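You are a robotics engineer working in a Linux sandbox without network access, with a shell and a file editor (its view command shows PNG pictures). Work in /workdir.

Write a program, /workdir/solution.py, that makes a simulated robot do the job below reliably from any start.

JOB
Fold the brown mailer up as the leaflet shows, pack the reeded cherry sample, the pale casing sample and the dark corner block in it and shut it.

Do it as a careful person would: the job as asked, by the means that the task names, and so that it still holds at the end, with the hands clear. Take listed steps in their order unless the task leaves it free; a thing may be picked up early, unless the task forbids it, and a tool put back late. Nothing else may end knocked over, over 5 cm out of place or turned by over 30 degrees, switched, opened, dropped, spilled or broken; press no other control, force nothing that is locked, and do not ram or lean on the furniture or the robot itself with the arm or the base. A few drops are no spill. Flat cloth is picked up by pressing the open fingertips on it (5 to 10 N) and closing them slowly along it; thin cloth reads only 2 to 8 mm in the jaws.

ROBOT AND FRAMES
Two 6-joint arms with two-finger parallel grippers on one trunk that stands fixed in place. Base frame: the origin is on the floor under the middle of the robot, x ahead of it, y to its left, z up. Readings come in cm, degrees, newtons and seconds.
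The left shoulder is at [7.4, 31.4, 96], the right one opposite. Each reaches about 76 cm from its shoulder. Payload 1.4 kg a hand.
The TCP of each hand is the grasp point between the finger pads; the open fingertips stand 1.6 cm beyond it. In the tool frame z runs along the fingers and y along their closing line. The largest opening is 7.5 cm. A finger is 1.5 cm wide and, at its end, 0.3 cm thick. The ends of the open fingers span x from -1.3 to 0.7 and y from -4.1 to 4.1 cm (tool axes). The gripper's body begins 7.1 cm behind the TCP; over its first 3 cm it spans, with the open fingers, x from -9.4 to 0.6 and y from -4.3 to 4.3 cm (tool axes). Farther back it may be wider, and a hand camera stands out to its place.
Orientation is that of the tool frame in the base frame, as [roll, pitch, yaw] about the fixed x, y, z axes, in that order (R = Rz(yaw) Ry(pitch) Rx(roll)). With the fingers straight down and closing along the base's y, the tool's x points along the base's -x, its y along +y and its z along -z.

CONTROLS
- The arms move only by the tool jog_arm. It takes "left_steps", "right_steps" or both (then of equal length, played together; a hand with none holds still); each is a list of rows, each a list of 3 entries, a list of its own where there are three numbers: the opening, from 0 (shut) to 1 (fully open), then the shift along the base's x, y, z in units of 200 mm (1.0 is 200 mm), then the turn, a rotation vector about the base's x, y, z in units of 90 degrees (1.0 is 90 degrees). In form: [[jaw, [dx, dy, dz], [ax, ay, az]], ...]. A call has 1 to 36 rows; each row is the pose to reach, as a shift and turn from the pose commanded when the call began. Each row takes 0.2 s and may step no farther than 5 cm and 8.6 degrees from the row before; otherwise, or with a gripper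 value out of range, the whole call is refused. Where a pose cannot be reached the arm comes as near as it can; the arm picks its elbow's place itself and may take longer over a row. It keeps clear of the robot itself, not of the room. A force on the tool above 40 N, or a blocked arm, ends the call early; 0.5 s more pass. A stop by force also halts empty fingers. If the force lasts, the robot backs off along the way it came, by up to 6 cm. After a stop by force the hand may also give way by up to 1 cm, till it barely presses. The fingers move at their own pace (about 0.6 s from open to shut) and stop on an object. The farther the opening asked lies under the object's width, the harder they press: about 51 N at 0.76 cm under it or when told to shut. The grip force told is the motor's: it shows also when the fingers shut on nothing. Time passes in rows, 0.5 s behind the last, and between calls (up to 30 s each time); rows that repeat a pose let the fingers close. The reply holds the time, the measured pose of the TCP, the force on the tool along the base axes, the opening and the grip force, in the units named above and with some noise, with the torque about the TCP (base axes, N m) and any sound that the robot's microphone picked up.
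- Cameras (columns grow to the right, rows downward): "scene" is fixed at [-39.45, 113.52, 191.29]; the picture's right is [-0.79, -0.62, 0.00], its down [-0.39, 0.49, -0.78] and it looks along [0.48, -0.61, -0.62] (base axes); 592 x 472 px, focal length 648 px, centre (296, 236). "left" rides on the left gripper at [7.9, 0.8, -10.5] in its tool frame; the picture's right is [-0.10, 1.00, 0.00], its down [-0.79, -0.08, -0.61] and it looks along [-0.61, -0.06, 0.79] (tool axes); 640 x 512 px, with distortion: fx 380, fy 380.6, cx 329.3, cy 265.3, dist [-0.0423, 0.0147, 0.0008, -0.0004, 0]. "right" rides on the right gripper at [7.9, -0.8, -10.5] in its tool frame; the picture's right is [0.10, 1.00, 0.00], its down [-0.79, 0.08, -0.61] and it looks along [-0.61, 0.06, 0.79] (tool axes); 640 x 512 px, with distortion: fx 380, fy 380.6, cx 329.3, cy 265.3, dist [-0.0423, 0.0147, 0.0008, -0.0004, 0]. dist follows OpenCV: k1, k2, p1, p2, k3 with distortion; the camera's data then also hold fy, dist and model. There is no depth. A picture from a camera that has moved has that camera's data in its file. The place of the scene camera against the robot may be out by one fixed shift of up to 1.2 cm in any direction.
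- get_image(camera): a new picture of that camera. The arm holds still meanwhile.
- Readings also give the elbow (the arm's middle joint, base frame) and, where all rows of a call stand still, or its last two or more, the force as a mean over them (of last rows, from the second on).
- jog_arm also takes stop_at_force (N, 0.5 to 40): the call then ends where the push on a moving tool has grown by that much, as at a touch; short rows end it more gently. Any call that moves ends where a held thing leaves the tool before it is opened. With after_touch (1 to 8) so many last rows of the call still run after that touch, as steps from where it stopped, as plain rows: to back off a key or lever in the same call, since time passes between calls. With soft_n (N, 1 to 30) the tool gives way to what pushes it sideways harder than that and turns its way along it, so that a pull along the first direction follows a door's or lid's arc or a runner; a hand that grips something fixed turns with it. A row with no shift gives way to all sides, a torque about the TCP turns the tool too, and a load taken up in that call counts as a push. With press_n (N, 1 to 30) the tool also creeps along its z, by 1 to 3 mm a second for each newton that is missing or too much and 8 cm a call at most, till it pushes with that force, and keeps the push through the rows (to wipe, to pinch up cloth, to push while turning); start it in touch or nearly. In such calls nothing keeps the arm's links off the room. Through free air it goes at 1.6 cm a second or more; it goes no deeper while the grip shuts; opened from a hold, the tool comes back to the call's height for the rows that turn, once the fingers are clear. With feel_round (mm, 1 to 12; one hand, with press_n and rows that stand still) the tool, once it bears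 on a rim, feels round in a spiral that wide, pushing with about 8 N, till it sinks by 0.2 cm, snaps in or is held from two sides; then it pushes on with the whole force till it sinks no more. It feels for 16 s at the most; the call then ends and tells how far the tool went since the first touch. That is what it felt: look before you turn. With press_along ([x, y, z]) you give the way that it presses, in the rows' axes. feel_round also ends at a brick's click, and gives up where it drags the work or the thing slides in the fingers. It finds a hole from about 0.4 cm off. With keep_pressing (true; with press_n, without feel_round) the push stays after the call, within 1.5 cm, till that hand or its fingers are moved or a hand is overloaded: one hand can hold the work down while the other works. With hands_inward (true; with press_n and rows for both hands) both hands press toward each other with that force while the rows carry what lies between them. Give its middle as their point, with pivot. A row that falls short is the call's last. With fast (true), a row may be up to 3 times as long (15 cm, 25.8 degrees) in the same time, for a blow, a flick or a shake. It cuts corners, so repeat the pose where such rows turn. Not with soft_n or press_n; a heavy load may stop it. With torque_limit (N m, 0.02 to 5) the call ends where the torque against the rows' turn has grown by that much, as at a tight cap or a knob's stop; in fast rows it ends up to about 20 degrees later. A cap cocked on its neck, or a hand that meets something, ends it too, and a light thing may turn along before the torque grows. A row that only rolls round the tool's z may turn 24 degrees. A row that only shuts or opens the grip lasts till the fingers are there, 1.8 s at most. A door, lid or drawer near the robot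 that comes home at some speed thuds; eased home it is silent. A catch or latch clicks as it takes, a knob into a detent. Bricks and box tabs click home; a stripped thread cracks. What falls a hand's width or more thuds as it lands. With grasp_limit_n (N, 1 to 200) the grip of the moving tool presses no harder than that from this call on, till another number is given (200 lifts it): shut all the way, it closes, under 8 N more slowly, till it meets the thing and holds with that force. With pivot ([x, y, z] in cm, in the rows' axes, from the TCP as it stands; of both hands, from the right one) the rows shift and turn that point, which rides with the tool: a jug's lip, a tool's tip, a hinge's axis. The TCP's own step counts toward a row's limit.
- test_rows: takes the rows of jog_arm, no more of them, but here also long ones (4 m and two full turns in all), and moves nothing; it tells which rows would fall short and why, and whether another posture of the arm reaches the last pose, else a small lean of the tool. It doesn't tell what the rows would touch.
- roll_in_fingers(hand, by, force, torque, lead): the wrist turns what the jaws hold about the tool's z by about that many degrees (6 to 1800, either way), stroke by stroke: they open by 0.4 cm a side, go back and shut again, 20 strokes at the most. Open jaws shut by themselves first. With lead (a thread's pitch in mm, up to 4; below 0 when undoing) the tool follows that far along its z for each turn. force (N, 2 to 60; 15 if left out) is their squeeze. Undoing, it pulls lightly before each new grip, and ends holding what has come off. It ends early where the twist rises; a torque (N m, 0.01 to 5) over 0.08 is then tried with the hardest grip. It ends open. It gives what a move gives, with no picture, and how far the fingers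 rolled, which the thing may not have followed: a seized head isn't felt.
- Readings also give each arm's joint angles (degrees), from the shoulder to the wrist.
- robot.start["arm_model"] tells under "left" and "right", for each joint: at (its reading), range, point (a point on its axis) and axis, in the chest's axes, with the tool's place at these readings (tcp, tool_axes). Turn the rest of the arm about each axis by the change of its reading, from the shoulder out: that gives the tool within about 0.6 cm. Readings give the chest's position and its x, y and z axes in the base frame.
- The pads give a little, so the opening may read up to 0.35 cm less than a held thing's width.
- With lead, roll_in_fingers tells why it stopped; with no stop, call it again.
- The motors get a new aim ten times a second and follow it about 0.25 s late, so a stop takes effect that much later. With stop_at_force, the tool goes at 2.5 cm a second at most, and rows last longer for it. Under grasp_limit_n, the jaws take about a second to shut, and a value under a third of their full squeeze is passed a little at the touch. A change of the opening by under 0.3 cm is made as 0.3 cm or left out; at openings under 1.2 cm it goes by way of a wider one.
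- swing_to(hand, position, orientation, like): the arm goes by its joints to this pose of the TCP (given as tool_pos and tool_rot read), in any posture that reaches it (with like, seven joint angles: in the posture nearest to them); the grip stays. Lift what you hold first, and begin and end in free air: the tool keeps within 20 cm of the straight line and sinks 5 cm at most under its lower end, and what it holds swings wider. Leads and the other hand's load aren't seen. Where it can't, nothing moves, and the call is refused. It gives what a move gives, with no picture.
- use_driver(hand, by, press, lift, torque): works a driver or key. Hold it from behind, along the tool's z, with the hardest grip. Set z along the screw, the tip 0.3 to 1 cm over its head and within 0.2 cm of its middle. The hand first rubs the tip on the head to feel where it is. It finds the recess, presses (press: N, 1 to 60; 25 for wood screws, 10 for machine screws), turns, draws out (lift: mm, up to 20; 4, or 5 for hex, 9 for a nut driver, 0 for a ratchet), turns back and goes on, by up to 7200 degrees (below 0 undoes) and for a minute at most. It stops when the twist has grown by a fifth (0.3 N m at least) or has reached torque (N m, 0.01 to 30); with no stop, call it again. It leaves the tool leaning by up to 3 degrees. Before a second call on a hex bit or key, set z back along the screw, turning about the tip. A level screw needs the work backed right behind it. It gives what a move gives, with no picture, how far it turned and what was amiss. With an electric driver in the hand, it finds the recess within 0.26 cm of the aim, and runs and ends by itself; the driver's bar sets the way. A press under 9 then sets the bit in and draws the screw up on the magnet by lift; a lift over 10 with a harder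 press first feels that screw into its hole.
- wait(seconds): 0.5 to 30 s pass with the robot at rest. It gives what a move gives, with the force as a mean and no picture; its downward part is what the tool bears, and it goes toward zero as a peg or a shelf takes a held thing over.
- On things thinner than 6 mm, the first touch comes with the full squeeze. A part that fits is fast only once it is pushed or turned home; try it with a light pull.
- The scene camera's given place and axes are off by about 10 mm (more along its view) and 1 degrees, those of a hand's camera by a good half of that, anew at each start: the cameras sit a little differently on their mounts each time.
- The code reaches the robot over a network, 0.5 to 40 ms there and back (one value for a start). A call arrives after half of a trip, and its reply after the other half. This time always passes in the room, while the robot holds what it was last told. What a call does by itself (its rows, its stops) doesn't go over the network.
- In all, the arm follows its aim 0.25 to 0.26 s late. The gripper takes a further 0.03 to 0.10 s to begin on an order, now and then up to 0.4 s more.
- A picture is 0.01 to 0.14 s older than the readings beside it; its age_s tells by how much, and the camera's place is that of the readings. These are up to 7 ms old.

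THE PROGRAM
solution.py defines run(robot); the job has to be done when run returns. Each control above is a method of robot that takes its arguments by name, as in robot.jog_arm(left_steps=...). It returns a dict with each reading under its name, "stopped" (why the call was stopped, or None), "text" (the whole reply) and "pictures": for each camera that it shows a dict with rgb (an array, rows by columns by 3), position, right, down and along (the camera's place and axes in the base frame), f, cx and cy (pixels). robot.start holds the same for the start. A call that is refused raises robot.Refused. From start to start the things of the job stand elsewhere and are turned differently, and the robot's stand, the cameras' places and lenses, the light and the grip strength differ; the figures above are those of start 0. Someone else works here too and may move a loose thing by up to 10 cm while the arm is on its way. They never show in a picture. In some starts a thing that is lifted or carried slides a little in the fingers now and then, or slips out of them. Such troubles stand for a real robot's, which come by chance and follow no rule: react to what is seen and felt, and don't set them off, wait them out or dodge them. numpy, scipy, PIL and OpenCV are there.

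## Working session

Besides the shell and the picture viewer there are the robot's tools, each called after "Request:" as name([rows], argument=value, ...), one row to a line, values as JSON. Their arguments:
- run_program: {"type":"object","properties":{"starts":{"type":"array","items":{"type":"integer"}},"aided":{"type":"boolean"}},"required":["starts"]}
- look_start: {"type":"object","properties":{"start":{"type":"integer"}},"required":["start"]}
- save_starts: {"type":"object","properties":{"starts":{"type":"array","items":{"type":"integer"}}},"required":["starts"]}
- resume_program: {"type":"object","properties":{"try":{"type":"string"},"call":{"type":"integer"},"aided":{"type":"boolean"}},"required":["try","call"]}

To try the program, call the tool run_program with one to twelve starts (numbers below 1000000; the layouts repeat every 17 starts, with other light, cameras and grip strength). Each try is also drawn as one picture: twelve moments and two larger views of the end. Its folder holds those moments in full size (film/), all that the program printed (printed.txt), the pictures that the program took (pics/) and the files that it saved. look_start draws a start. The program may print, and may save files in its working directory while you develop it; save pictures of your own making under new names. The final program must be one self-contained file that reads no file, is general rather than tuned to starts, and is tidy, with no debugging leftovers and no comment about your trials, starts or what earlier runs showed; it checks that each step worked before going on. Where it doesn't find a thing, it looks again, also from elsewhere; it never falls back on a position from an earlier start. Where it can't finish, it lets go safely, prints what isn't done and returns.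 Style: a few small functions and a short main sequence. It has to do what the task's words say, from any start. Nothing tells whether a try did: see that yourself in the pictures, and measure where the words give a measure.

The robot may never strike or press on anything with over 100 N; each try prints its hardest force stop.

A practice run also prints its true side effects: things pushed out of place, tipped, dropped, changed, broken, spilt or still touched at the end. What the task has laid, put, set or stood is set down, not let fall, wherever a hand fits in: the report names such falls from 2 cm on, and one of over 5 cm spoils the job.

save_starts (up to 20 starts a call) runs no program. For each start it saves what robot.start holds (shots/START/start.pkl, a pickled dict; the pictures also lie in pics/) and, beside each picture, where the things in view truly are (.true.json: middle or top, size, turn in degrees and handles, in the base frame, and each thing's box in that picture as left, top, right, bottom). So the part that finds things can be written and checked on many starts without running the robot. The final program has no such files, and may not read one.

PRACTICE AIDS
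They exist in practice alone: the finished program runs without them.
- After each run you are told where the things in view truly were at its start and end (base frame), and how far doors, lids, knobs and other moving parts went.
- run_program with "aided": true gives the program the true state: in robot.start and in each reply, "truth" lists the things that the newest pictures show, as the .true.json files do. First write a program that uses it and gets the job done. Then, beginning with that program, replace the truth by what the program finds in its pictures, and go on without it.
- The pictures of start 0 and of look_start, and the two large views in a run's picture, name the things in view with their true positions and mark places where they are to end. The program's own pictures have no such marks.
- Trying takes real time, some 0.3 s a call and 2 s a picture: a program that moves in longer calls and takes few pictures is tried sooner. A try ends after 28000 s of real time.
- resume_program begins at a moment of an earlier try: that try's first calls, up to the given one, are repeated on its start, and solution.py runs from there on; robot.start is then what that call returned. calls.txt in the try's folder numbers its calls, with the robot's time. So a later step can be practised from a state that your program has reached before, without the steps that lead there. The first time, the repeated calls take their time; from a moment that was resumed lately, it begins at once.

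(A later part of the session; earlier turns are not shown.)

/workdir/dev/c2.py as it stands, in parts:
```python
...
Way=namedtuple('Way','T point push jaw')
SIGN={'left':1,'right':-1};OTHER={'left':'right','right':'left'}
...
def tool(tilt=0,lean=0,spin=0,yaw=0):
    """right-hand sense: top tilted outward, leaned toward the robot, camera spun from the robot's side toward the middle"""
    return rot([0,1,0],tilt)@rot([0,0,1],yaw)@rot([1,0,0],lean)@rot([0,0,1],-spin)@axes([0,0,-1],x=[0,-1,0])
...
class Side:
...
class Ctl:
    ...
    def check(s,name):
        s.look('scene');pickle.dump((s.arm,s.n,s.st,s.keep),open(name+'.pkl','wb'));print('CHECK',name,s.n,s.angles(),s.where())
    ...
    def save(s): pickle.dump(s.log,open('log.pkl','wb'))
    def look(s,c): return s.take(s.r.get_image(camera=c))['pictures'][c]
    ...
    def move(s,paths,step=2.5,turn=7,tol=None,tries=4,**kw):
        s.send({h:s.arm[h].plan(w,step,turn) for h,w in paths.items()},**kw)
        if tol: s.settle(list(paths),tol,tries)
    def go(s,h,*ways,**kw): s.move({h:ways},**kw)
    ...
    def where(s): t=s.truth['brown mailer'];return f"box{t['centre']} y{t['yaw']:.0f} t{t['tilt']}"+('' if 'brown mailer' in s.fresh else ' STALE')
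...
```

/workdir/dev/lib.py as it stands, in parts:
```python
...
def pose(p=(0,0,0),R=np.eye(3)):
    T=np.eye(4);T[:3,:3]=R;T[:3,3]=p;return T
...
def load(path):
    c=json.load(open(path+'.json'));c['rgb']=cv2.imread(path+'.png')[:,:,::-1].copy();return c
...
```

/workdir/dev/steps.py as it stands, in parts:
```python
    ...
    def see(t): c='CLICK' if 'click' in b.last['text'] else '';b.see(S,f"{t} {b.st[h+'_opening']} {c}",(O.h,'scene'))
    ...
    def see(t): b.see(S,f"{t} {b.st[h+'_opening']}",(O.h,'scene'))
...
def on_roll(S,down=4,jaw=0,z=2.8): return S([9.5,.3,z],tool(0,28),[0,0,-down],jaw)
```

Request:
resume_program(try="071_start16", call=294, aided=true)

```text
start 16: the program ran to its end; ended at 477 s after 42 calls; force stops 0; side effects: sample box right side is still touched; sample box right inner is still touched; picture: runs/072_start16/film.png
truly, at the start (base frame, cm): brown mailer middle [41.6, -4.5, 74.1], turned -86.0 degrees; reeded cherry sample middle [33.2, 26.8, 74.9], turned 104.0 degrees; brown mailer inside top [42.0, -4.5, 74.3], turned -86.0 degrees; pale casing sample middle [57.8, 17.8, 74.9], turned -105.0 degrees; dark corner block middle [48.6, -40.5, 74.9], turned -137.0 degrees; brown mailer right front ear middle [33.8, -17.1, 74.1], turned to -0.0 degrees (shut 90.0, open 0.0); brown mailer right outer wall middle [42.5, -17.5, 74.1], turned to -0.0 degrees (shut 90.0, open 0.0); brown mailer right wall top middle [42.8, -20.9, 74.1], turned to 0.0 degrees (shut 90.0, open 0.0); brown mailer right inner wall middle [43.1, -24.4, 74.1], turned to 0.0 degrees (shut 90.0, open 0.0); brown mailer front wall middle [32.8, -5.2, 74.1], turned to 0.0 degrees (shut 90.0, open 0.0); brown mailer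 right back ear middle [51.1, -15.8, 74.1], turned to 0.0 degrees (shut 90.0, open 0.0); brown mailer left front ear middle [32.0, 6.8, 74.1], turned to -0.0 degrees (shut 90.0, open 0.0); brown mailer left inner wall middle [40.1, 15.4, 74.1], turned to 0.0 degrees (shut 90.0, open 0.0); brown mailer left wall top middle [40.3, 11.9, 74.1], turned to 0.0 degrees (shut 90.0, open 0.0); brown mailer left outer wall middle [40.6, 8.5, 74.1], turned to -0.0 degrees (shut 90.0, open 0.0); brown mailer back wall middle [50.4, -3.8, 74.1], turned to -0.0 degrees (shut 90.0, open 0.0)
truly, at the end (base frame, cm): brown mailer middle [43.1, -1.1, 74.2], turned -89.0 degrees; reeded cherry sample middle [33.2, 26.9, 74.9], turned 104.0 degrees; brown mailer inside top [43.5, -1.0, 74.3], turned -89.0 degrees; pale casing sample middle [57.6, 20.7, 74.9], turned -109.0 degrees; dark corner block middle [48.6, -40.5, 74.9], turned -137.0 degrees; brown mailer right inner wall middle [43.2, -10.2, 77.5], turned to 96.3 degrees (shut 90.0, open 0.0); brown mailer right outer wall middle [43.2, -10.9, 77.4], turned to 90.2 degrees (shut 90.0, open 0.0); brown mailer left inner wall middle [42.9, 8.1, 77.5], turned to 97.0 degrees (shut 90.0, open 0.0); brown mailer left outer wall middle [42.9, 8.8, 77.3], turned to 89.6 degrees (shut 90.0, open 0.0); brown mailer left front ear middle [39.7, 8.4, 77.3], turned to 89.5 degrees (shut 90.0, open 0.0); brown mailer right wall top middle [43.2, -10.5, 80.5], turned to 84.2 degrees (shut 90.0, open 0.0); brown mailer right front ear middle [40.0, -10.6, 77.3], turned to 89.7 degrees (shut 90.0, open 0.0); brown mailer right back ear middle [46.5, -10.5, 77.3], turned to 89.7 degrees (shut 90.0, open 0.0); brown mailer left back ear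 middle [46.1, 8.5, 77.2], turned to 89.5 degrees (shut 90.0, open 0.0); brown mailer right lid wing middle [49.2, -12.0, 86.0], turned to 1.2 degrees (shut 90.0, open 0.0); brown mailer front wall middle [37.3, -1.1, 77.3], turned to 88.3 degrees (shut 90.0, open 0.0)
truly, parts that move: brown mailer right front ear turns from 90 (shut) to 0 (open) degrees: -0 at the start, -0 to 89.9 on the way, 89.7 at the end; brown mailer right outer wall turns from 90 (shut) to 0 (open) degrees: -0 at the start, -0 to 90.4 on the way, 90.2 at the end; brown mailer right wall top turns from 90 (shut) to 0 (open) degrees: 0 at the start, 0 to 84.3 on the way, 84.2 at the end; brown mailer right inner wall turns from 90 (shut) to 0 (open) degrees: 0 at the start, 0 to 97.3 on the way, 96.3 at the end; brown mailer front wall turns from 90 (shut) to 0 (open) degrees: 0 at the start, 0 to 89.6 on the way, 88.3 at the end; brown mailer right back ear turns from 90 (shut) to 0 (open) degrees: 0 at the start, 0 to 89.9 on the way, 89.7 at the end; brown mailer left front ear turns from 90 (shut) to 0 (open) degrees: -0 at the start, -0 to 140.9 on the way, 89.5 at the end; brown mailer left inner wall turns from 90 (shut) to 0 (open) degrees: 0 at the start, 0 to 103.4 on the way, 97 at the end
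#301 45 l [14.  -0.4  2.1] e [ 0.6 -0.4 -1.1] F [ 2  2 -6] fw=89 lbe=80 lfe=83 low=31 rbe=90 rfe=90 riw=96 row=90 rwt=84 box[42.9, -0.3, 74.8] y-89 t4
#309 held l [9.9 0.  4.9] e [-0.2  0.   0.1] F [ 2 -2  3] fw=89 lbe=90 lfe=90 low=90 rbe=90 rfe=90 riw=96 row=90 rwt=84 box[42.9, -1.4, 74.3] y-89 t1
#312 L l [17.  -0.1  3.9] e [-0.  -0.1 -0.1] F [-1  1 -2] fw=89 lbe=85 lfe=86 low=51 rbe=90 rfe=90 riw=96 row=90 rwt=84 box[42.9, -1.3, 74.3] y-89 t1
#316 vee 6.05 l [13.   0.2  3.4] e [ 0.1 -0.  -0.1] F [ 2 -1  0] fw=89 lbe=85 lfe=86 low=55 rbe=90 rfe=90 riw=96 row=90 rwt=84 box[42.9, -1.3, 74.2] y-89 t1
#321 90 6.09 l [10.  -0.2  4. ] e [-0.  -0.5 -0.1] F [ 2  0 -1] fw=89 lbe=90 lfe=90 liw=2 low=90 rbe=90 rfe=90 riw=96 row=90 rwt=84 box[42.9, -1.3, 74.2] y-89 t1
#326 60 3.57 l [10.1  0.6  2. ] e [0.1 0.4 0.1] F [-1  1  4] bw=88 fw=89 lbe=90 lfe=90 liw=50 low=90 rbe=90 rfe=90 riw=96 row=90 rwt=84 box[43.0, -1.2, 74.2] y-89 t1
#329 shut 0.85 l [9.7 0.8 2. ] e [-0.3  0.5  0.4] F [-3  2  1] fw=88 lbe=90 lfe=90 liw=103 low=90 rbe=90 rfe=90 riw=96 row=90 rwt=84 box[43.1, -1.2, 74.2] y-89 t0
#332 shut 0.85 l [9.8 0.8 2. ] e [-0.2  0.5  0.4] F [-3  3  1] fw=88 lbe=90 lfe=90 liw=103 low=90 rbe=90 rfe=90 riw=96 row=90 rwt=84 box[43.1, -1.2, 74.2] y-89 t0
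  SOUND 333 heard: click, click
#335 open 2.04 l [10.4  0.2  1.2] e [ 0.1 -0.1 -0.4] F [ 3 -3  1] fw=88 lbe=90 lfe=90 liw=97 low=90 rbe=90 rfe=90 riw=96 row=90 rwt=84 box[43.1, -1.1, 74.2] y-89 t0
CHECK roll 336 fw=88 lbe=90 lfe=90 liw=97 low=90 rbe=90 rfe=90 riw=96 row=90 rwt=84 box[43.1, -1.1, 74.2] y-89 t0
```

```bash
cd /workdir
cat >> dev/steps.py <<'E'
def pack(b,h,name,X):
    a=b.arm[h];a.bias*=0;b.look('scene');t=b.truth[name];c=A(t['centre']);wide=4.6 if 'block' in name else 4.4
    radial=np.degrees(np.arctan2(c[1]-30*SIGN[h],c[0]-6));step=90 if 'block' in name else 180
    heading=radial+(t['yaw']+90-radial+step/2)%step-step/2;print(name,t['yaw'],t.get('size'),heading)
    def at(p,heading,z,gap,down=0):
        R=rot([0,0,1],heading);return Way(pose([p[0],p[1],74+z]-.35*R[:,0],R@rot([0,1,0],-25)@DOWN),A([.54,0,0]),A([0,0,-down]),gap/7.5)
    b.go(h,at(c,heading,14,7),at(c,heading,3.5,7),tol=.25);b.go(h,at(c,heading,.45,7),step=1,tol=.25)
    b.go(h,*[at(c,heading,.45,g) for g in(5.5,4.5,3,3,3)],grasp_limit_n=30);print('grip',b.st[h+'_opening'],b.st[h+'_grip_force'])
    box=b.box();S=Side(h,box)
    P=lambda x,z,gap=3,tilt=0,down=0:S([x,0,z],tool(tilt,25),[0,0,-down],gap/7.5,A([.54,0,0]))
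    x=min(X,3.8)
    b.go(h,at(c,heading,12,3),P(x,12),P(x,8),tol=.25);b.go(h,P(x,3),step=1,tol=.2);b.go(h,P(x,.65,down=2),step=.5);b.see(S,'down',('scene',))
    b.go(h,*[P(x,.8,wide+.6)]*3,*([P(X+.3,1.1,wide+.6,-15)] if X else []),step=.5,turn=3,tol=.2)
    b.go(h,P(x,8,wide+.6,-10*bool(X)),P(x,14,wide+.6));b.look('scene');print(name,app(inv(b.box()),b.truth[name]['centre']),b.truth[name]['yaw'],name in b.fresh,b.where())
    b.go(h,S([24,-6,22],tool(10,10),jaw=.7))
E
cat > solution.py <<'E'
import sys; sys.path.insert(0,'/workdir/dev')
from steps import *
def run(robot):
    b=Ctl(robot,resume='072_start16/roll')
    try:
        b.look('scene');box=b.box();SS=[Side(h,box) for h in H]
        for a in b.arm.values(): a.bias*=0
        b.move({S.h:[on_roll(S,0,.35)]*3+[on_roll(S,0,.35,12),S([24,-6,22],tool(10,10),jaw=.7)] for S in SS})
        pack(b,'left','pale casing sample',5.6);pack(b,'right','dark corner block',5.5);pack(b,'left','reeded cherry sample',0);b.check('packed')
    except Trouble as e: print('TROUBLE',e)
    b.save()
E
python dev/dry.py 072_start16/roll 2>&1 | tail -22; python - <<'E'
import json,glob
t=json.load(open(glob.glob('/workdir/shots/16/pics/*scene.true.json')[0]))
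for x in (t if isinstance(t,list) else t['things']):
    if 'mailer' not in x['name']: print(x)
E
```

```text
pale casing sample -109.0 [4.4, 7.5, 1.8] -19.0
grip 2.04 0.1
pale casing sample [-21.54  14.88   0.9 ] -109.0 True box[43.1, -1.1, 74.2] y-89 t0
dark corner block -137.0 [4.6, 4.6, 1.8] -47.0
grip 0.85 57.4
dark corner block [39.49  4.81  0.9 ] -137.0 True box[43.1, -1.1, 74.2] y-89 t0
reeded cherry sample 104.0 [4.4, 7.5, 1.8] 13.999999999999972
grip 2.04 0.1
reeded cherry sample [-28.17  -9.41   0.9 ] 104.0 True box[43.1, -1.1, 74.2] y-89 t0
dry done
{'name': 'reeded cherry sample', 'centre': [33.2, 26.8, 74.9], 'size': [4.4, 7.5, 1.8], 'yaw': 104.0, 'tilt': 0, 'foot_top_z': [74.0, 75.8], 'box': [179, 161, 215, 183]}
{'name': 'pale casing sample', 'centre': [57.8, 17.8, 74.9], 'size': [4.4, 7.5, 1.8], 'yaw': -105.0, 'tilt': 0, 'foot_top_z': [74.0, 75.8], 'box': [289, 169, 321, 182]}
{'name': 'dark corner block', 'centre': [48.6, -40.5, 74.9], 'size': [4.6, 4.6, 1.8], 'yaw': -137.0, 'tilt': 0, 'foot_top_z': [74.0, 75.8], 'box': [342, 345, 378, 378]}
```

```bash
cd /workdir; cat solution.py; wc -l dev/*.py
```

```text
import sys; sys.path.insert(0,'/workdir/dev')
from steps import *
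def run(robot):
    b=Ctl(robot,resume='072_start16/roll')
    try:
        b.look('scene');box=b.box();SS=[Side(h,box) for h in H]
        for a in b.arm.values(): a.bias*=0
        b.move({S.h:[on_roll(S,0,.35)]*3+[on_roll(S,0,.35,12),S([24,-6,22],tool(10,10),jaw=.7)] for S in SS})
        pack(b,'left','pale casing sample',5.6);pack(b,'right','dark corner block',5.5);pack(b,'left','reeded cherry sample',0);b.check('packed')
    except Trouble as e: print('TROUBLE',e)
    b.save()
  134 dev/c2.py
   89 dev/ctl.py
   27 dev/dry.py
  108 dev/lib.py
   20 dev/mont.py
  198 dev/steps.py
   54 dev/vis.py
  630 total
```

```bash
cd /workdir; cat dev/c2.py; cat dev/lib.py
```

```text
from lib import *
from collections import namedtuple
import re
TIP=pose([0,0,1.6]);W=A([.2,.75,.45,.35,.35,.35]);KP=A([80,80,80,10,10,10.])
Way=namedtuple('Way','T point push jaw')
SIGN={'left':1,'right':-1};OTHER={'left':'right','right':'left'}
LOW=A([-140,-80,25,-84,6,-114.]);HIGH=A([165,112,168,84,174,114.])
class Trouble(Exception): pass
def tool(tilt=0,lean=0,spin=0,yaw=0):
    """right-hand sense: top tilted outward, leaned toward the robot, camera spun from the robot's side toward the middle"""
    return rot([0,1,0],tilt)@rot([0,0,1],yaw)@rot([1,0,0],lean)@rot([0,0,1],-spin)@axes([0,0,-1],x=[0,-1,0])
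def pad(jaw,x=0): return A([x,-3.75*jaw,0])
class Side:
    def __init__(s,h,box):
        s.h=h;k=round((np.degrees(np.arctan2(box[1,0],box[0,0]))+90)/90);R=box[:3,:3]@rot([0,0,1],-90*k)
        s.m=np.diag([1,-SIGN[h],1,1.]);s.M=pose(box[:3,3],R@np.diag([-SIGN[h],1,1]))
    def __call__(s,p,R,push=(0,0,0),jaw=0,point=(0,0,0)):
        return Way(s.M@pose(p,R)@s.m,s.m[:3,:3]@point,s.M[:3,:3]@push,jaw)
    def of(s,T,point=(0,0,0)): return app(inv(s.M)@T@s.m,point)
class Arm:
    def __init__(s,h,cal):
        s.h=h;s.cal=cal;s.bias=np.zeros(6);s.way=np.zeros(6);s.q=None;s.push=np.zeros(3);s.point=np.zeros(3)
    def tip(s,q=None): return pose(s.cal[12:])@fk(s.h,(s.q if q is None else q)+s.cal[:6])@TIP
    def solve(s,T,q=None,point=(0,0,0)):
        if q is None: q=A([-SIGN[s.h]*np.degrees(np.arctan2(T[1,3]-30*SIGN[s.h],T[0,3]-6)),40,90,45,90,0])
        for i in range(40):
            C,P,X,_=fk(s.h,q+s.cal[:6],True);C=pose(s.cal[12:])@C@TIP@pose(point)
            e=np.r_[T[:3,3]-C[:3,3],5*np.radians(rvec(T[:3,:3]@C[:3,:3].T))]
            J=np.vstack([np.cross(X,C[:3,3]-s.cal[12:]-P).T,5*X.T]);free=np.ones(6)
            for k in range(3):
                F=J*free;d=np.degrees(np.linalg.solve(F.T@F+.3*np.eye(6),F.T@e));stuck=(q<=LOW)&(d<0)|(q>=HIGH)&(d>0)
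                if not stuck.any(): break
                free[stuck]=0
            q=np.clip(q+d*min(1,15/max(1e-9,np.abs(d).max())),LOW,HIGH)
            if np.abs(d).max()<.02: break
        return q,np.linalg.norm(e)
    def row(s,q,d):
        s.way=np.where(np.abs(d)>.04,np.sign(d),s.way);T,P,X,_=fk(s.h,q,True)
        give=np.degrees(np.cross(X,app(T@TIP,s.point)-P)@s.push/100/KP)
        return fk(s.h,np.clip(q+s.bias+s.way*W+give,LO,HI)),s.jaw
    def plan(s,ways,step,turn):
        rows=[];qp=s.q
        for w in ways:
            a=s.tip(s.goal)@pose(w.point);f,j=s.push,s.jaw;s.point=w.point
            n=int(max(1,np.ceil(np.linalg.norm(w.T[:3,3]-a[:3,3])/step),np.ceil(np.linalg.norm(rvec(w.T[:3,:3]@a[:3,:3].T))/turn),np.ceil(np.linalg.norm(w.push-f)/3)))
            for t in np.arange(1,n+1)/n:
                q,e=s.solve(blend(a,w.T,t),s.goal,w.point)
                if e>.15 and t==1: print('  near',s.h,round(e,2),q.round())
                if e>1.5: raise Trouble(f'{s.h} out of reach {q} {w.T[:3,3]}')
                s.push=f+(w.push-f)*t;s.jaw=j+(w.jaw-j)*t;rows.append(s.row(q,q-qp));s.goal=qp=q
        return rows
    def give(s,f):
        T,P,X,_=fk(s.h,s.q,True);J=np.cross(X,app(T@TIP,s.point)-P).T;return J@(J.T@f/100/KP)
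    def miss(s): return s.tip()[:3,3]-s.tip(s.goal)[:3,3]
class Ctl:
    def __init__(s,robot,start=None,resume=None):
        s.r=robot;s.truth={};s.st={};s.n=0;s.log=[]
        if resume:
            s.arm,s.n,s.st,s.keep=pickle.load(open('/workdir/runs/'+resume+'.pkl','rb'));s.n-=1;s.take(robot.start);return
        cal=pickle.load(open('/workdir/dev/cal.pkl','rb'));s.keep={}
        s.arm={h:Arm(h,cal.get((start,h),np.zeros(15))) for h in H};s.take(robot.start);s.n=0
        for h,a in s.arm.items(): a.sent=a.meas;a.goal=a.q.copy();a.jaw=min(1,s.st[h+'_opening']/7.5)
    def check(s,name):
        s.look('scene');pickle.dump((s.arm,s.n,s.st,s.keep),open(name+'.pkl','wb'));print('CHECK',name,s.n,s.angles(),s.where())
    def take(s,r):
        s.n+=1;s.last=r
        for line in r.get('text','').split('\n'):
            if re.search('click|thud|crack|heard|sound|snap',line): print('  SOUND',s.n,line[:120])
        for k,v in r.items():
            if k not in('pictures','truth','text'): s.st[k]=v
        for h,a in s.arm.items():
            if h+'_tool_pos' in r:
                a.meas=pose(r[h+'_tool_pos'],Ro.from_euler('xyz',r[h+'_tool_rot'],degrees=True).as_matrix())
                a.q=ik(h,a.meas,np.delete(A(r[h+'_joint angles']),2))[0]
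        s.fresh={t['name'].replace('brown mailer ',''):t for t in r.get('truth',[])};s.truth.update(s.fresh)
        s.log.append(dict(n=s.n,q={h:a.q for h,a in s.arm.items()},truth=r.get('truth'),st=dict(s.st),cmd={h:(getattr(a,'sent',None),a.way.copy(),a.push.copy()) for h,a in s.arm.items() if h+'_tool_pos' in r}))
        return r
    def save(s): pickle.dump(s.log,open('log.pkl','wb'))
    def look(s,c): return s.take(s.r.get_image(camera=c))['pictures'][c]
    def sync(s,h):
        a=s.arm[h];a.sent=a.meas;a.goal=a.q.copy();a.bias*=0;a.push=np.zeros(3)
    def press(s,h,f,n=15,along=(0,0,-1),**kw):
        r=s.take(s.r.jog_arm(**{h+'_steps':[[s.arm[h].jaw,[0,0,0],[0,0,0]]]*n},press_n=f,press_along=list(along),**kw));s.sync(h);return r
    def wait(s,t): s.take(s.r.wait(seconds=t))
    def send(s,rows,**kw):
        n=max(map(len,rows.values()));rows={h:r+[r[-1]]*(n-len(r)) for h,r in rows.items()}
        out={h:[] for h in rows};prev={h:s.arm[h].sent for h in rows}
        for i in range(n):
            m=max(int(np.ceil(max(1e-3,np.linalg.norm(r[i][0][:3,3]-prev[h][:3,3])/4.8,np.linalg.norm(rvec(r[i][0][:3,:3]@prev[h][:3,:3].T))/8.3))) for h,r in rows.items())
            for h,r in rows.items(): out[h]+=[(blend(prev[h],r[i][0],(k+1)/m),r[i][1]) for k in range(m)];prev[h]=r[i][0]
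        while out[h]:
            a={}
            for h,p in out.items():
                c=s.arm[h].sent;p=p[:36];s.arm[h].sent=p[-1][0]
                a[h+'_steps']=[[float(np.clip(j,0,1)),((T[:3,3]-c[:3,3])/20).tolist(),(rvec(T[:3,:3]@c[:3,:3].T)/90).tolist()] for T,j in p]
            r=s.take(s.r.jog_arm(**a,**kw));bad=r['stopped'] or [(k,r[k]) for k in r if 'out of reach' in k or 'short' in k]
            if bad and 'held thing left' in str(bad):
                k=int(re.search(r'row (\d+)',bad).group(1));print('  left tool',s.n,k)
                for h in out: s.arm[h].sent=s.arm[h].meas
                return s.send({h:p[k-1:] for h,p in out.items()},**kw)
            if bad: raise Trouble(f'call {s.n}: {bad}')
            out={h:p[36:] for h,p in out.items()}
    def see(s,S,tag,cams=('right','left','scene')):
        x={}
        for c in cams: s.look(c);x.update(s.fresh)
        s.fresh=x;s.show(S,tag)
    def move(s,paths,step=2.5,turn=7,tol=None,tries=4,**kw):
        s.send({h:s.arm[h].plan(w,step,turn) for h,w in paths.items()},**kw)
        if tol: s.settle(list(paths),tol,tries)
    def go(s,h,*ways,**kw): s.move({h:ways},**kw)
    def settle(s,hs,tol,tries=4):
        for i in range(tries):
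            rows={}
            for h in hs:
                a=s.arm[h];e=a.goal-a.q
                if np.linalg.norm(a.miss())>tol:
                    e=np.where(np.abs(e)>A([.04,.04,.06,.1,.12,.3]),e,0);d=e*np.where(np.sign(e)==a.way,.6,.1);rows[h]=[]
                    for k in range(2): a.bias=np.clip(a.bias+d/2,-8,8);rows[h].append(a.row(a.goal,e))
            if not rows: return
            s.send(rows)
    def box(s):
        t=s.truth['brown mailer'];return pose([*t['centre'][:2],74],rot([0,0,1],t['yaw']))
    def now(s,k): return s.truth[k]['now']
    def bw(s):
        if 'back wall' in s.fresh: return s.now('back wall')
        for k in('left back ear','right back ear'):
            if k in s.fresh: a=A(s.fresh[k]['axis']);return 90-np.degrees(np.arctan(a[0]/a[2]))
    def where(s): t=s.truth['brown mailer'];return f"box{t['centre']} y{t['yaw']:.0f} t{t['tilt']}"+('' if 'brown mailer' in s.fresh else ' STALE')
    def angles(s): return ' '.join(f"{''.join(w[0] for w in k.split())}={t['now']:.0f}" for k,t in sorted(s.fresh.items()) if 'now' in t and abs(t['now'])>1.5)
    def show(s,S,tag=''):
        a=s.arm[S.h];R=S.M[:3,:3].T;np.set_printoptions(precision=1)
        print(f'#{s.n}',tag,S.h[0],np.round(S.of(a.tip()@pose(a.point)),1),'e',np.round(R@a.miss(),1),'F',np.round(R@s.st[S.h+'_force']).astype(int),s.angles(),s.where())
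def yaw_of(T): return np.degrees(np.arctan2(T[1,0],T[0,0]))
def wrap(a): return (a+180)%360-180
import numpy as np, cv2, pickle, json
from scipy.spatial.transform import Rotation as Ro
np.set_printoptions(precision=2,suppress=True,linewidth=200)
A=np.array
def unit(v): v=np.asarray(v,float); return v/np.linalg.norm(v)
def rot(axis,deg): return Ro.from_rotvec(unit(axis)*np.radians(deg)).as_matrix()
def pose(p=(0,0,0),R=np.eye(3)):
    T=np.eye(4);T[:3,:3]=R;T[:3,3]=p;return T
inv=np.linalg.inv
def app(T,p): return np.asarray(p,float)@T[:3,:3].T+T[:3,3]
def rvec(R): return np.degrees(Ro.from_matrix(R).as_rotvec())
def axes(z,x=None,y=None):
    z=unit(z)
    if x is not None:
        y=unit(np.cross(z,x))
    else:
        y=A(y,float);y=unit(y-z*(y@z))
    return np.column_stack([np.cross(y,z),y,z])
DOWN=axes([0,0,-1],y=[0,1,0])
def blend(a,b,s):
    return pose(a[:3,3]+(b[:3,3]-a[:3,3])*s,Ro.from_rotvec(np.radians(rvec(b[:3,:3]@a[:3,:3].T))*s).as_matrix()@a[:3,:3])
# kinematics (base frame) at q=[0,0,90,0,90,0]
Q0=A([0,0,90,0,90,0.])
LO=A([-148,-88,2,-88,2,-118.]);HI=A([173,118,175,88,178,118.])
def chain(h):
    s=1 if h=='left' else -1
    P=A([[6,30*s,91.91],[8,30*s,96],[8,30*s,122.4],[32.5,30*s,128.4],[39.9,30*s,132.35],[43.43,30*s,128.4]])
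    X=A([[0,0,-s],[0,1,0],[0,1,0],[0,1,0],[0,0,s],[-s,0,0]],float)
    return P,X,pose([56.53,30*s,124.0],A([[0,0,1],[0,1,0],[-1,0,0.]]))
def rodr(a,t):
    K=A([[0,-a[2],a[1]],[a[2],0,-a[0]],[-a[1],a[0],0]]);return np.eye(3)+np.sin(t)*K+(1-np.cos(t))*K@K
def fk(h,q,full=False):
    P,X,T0=chain(h);T=np.eye(4);Ps=[];Xs=[];Ts=[]
    for p,a,v in zip(P,X,np.radians(q-Q0)):
        Ps.append(app(T,p));Xs.append(T[:3,:3]@a);r=rodr(a,v);T=T@pose(p-r@p,r);Ts.append(T)
    return (T@T0,A(Ps),A(Xs),Ts) if full else T@T0
def ik(h,T,q=None,it=60):
    s=1 if h=='left' else -1
    if q is None:
        az=np.degrees(np.arctan2(T[1,3]-30*s,T[0,3]-6));q=A([-s*az,40,90,45,90,0.])
    q=A(q,float)
    for i in range(it):
        C,P,X,_=fk(h,q,True);e=np.r_[T[:3,3]-C[:3,3],20*np.radians(rvec(T[:3,:3]@C[:3,:3].T))]
        if np.abs(e).max()<.01: break
        J=np.vstack([np.cross(X,C[:3,3]-P).T,20*X.T]);d=np.degrees(J.T@np.linalg.solve(J@J.T+.5*np.eye(6),e))
        q=np.clip(q+d*min(1,25/np.abs(d).max()),LO,HI)
    return q,np.linalg.norm(e)
H=('left','right')
class Bot:
    def __init__(s,robot):
        s.r=robot;s.meas={};s.cmd={};s.jaw={};s.st={};s.log=[];s.n=0;s.truth={}
        s.take(robot.start)
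        for h in H:
            if h in s.meas: s.cmd[h]=s.meas[h].copy();s.jaw[h]=min(1,s.st[h+'_opening']/7.5)
    def take(s,r):
        s.last=r
        for k,v in r.items():
            if k not in('pictures','truth','text'): s.st[k]=v
        for h in H:
            if h+'_tool_pos' in r: s.meas[h]=pose(r[h+'_tool_pos'],Ro.from_euler('xyz',r[h+'_tool_rot'],degrees=True).as_matrix())
        for t in r.get('truth',[]): s.truth[t['name'].replace('brown mailer ','')]=t
        s.log.append(dict(n=s.n,st=dict(s.st),meas=dict(s.meas),cmd=dict(s.cmd),truth=r.get('truth')));s.n+=1
        return r
    def save(s): pickle.dump(s.log,open('log.pkl','wb'))
    def q(s,h): return np.delete(A(s.st[h+'_joint angles']),2)
    def look(s,c):
        r=s.take(s.r.get_image(camera=c));return r['pictures'][c]
    def play(s,paths,**kw):
        n=max(len(p) for p in paths.values())
        paths={h:list(p)+[p[-1]]*(n-len(p)) for h,p in paths.items()}
        for i in range(0,n,36):
            a={}
            for h,p in paths.items():
                c=s.cmd[h]
                a[h+'_steps']=[[float(j),((T[:3,3]-c[:3,3])/20).tolist(),(rvec(T[:3,:3]@c[:3,:3].T)/90).tolist()] for T,j in p[i:i+36]]
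                s.cmd[h],s.jaw[h]=p[i:i+36][-1]
            r=s.take(s.r.jog_arm(**a,**kw))
            if r['stopped']:
                print('STOP',s.n-1,r['stopped'])
                for h in paths: s.cmd[h]=s.meas[h].copy()
                return r
        return r
    def rows(s,h,Ts,jaw=None,step=3,turn=8,hold=0):
        out=[];a=s.cmd[h];j=s.jaw[h] if jaw is None else jaw
        for b in Ts:
            n=int(max(1,np.ceil(np.linalg.norm(b[:3,3]-a[:3,3])/step),np.ceil(np.linalg.norm(rvec(b[:3,:3]@a[:3,:3].T))/turn)))
            out+=[(blend(a,b,(k+1)/n),j) for k in range(n)];a=b
        return out+[out[-1]]*hold
    def go(s,h,*Ts,jaw=None,step=3,turn=8,hold=0,**kw):
        return s.play({h:s.rows(h,Ts,jaw,step,turn,hold)},**kw)
    def both(s,L,R,jl=None,jr=None,step=3,turn=8,hold=0,**kw):
        return s.play({'left':s.rows('left',L,jl,step,turn,hold),'right':s.rows('right',R,jr,step,turn,hold)},**kw)
    def grip(s,h,j,**kw): return s.play({h:[(s.cmd[h],j)]*2},**kw)
    def show(s,h,tag=''):
        d=s.meas[h][:3,3]-s.cmd[h][:3,3]
        print(f'#{s.n-1}',tag,h,'pos',s.meas[h][:3,3],'err',d,rvec(s.meas[h][:3,:3]@s.cmd[h][:3,:3].T),'F',s.st[h+'_force'],'open',s.st[h+'_opening'])
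    def box(s):
        t=s.truth['brown mailer'];return pose([*t['centre'][:2],74],rot([0,0,1],t['yaw']))
    def angles(s): return {k:t['now'] for k,t in s.truth.items() if 'now' in t and abs(t['now'])>.5}
def cam_pose(c): return pose(c['position'],np.column_stack([c['right'],c['down'],c['along']]))
def project(c,P,T=None):
    T=cam_pose(c) if T is None else T
    p=app(inv(T),P);x=p[...,0]/p[...,2];y=p[...,1]/p[...,2]
    k1,k2,p1,p2,k3=c.get('dist',[0]*5);r=x*x+y*y;g=1+r*(k1+r*(k2+r*k3))
    return np.stack([c['f']*(x*g+2*p1*x*y+p2*(r+2*x*x))+c['cx'],c.get('fy',c['f'])*(y*g+p1*(r+2*y*y)+2*p2*x*y)+c['cy']],-1)
def load(path):
    c=json.load(open(path+'.json'));c['rgb']=cv2.imread(path+'.png')[:,:,::-1].copy();return c
CAM={'left':pose([7.93,.79,-10.43],axes([-.609,-.061,.791],y=[-.79,-.08,-.61])),'right':pose([7.9,-.79,-10.58],axes([-.609,.059,.791],y=[-.79,.08,-.61]))}
```

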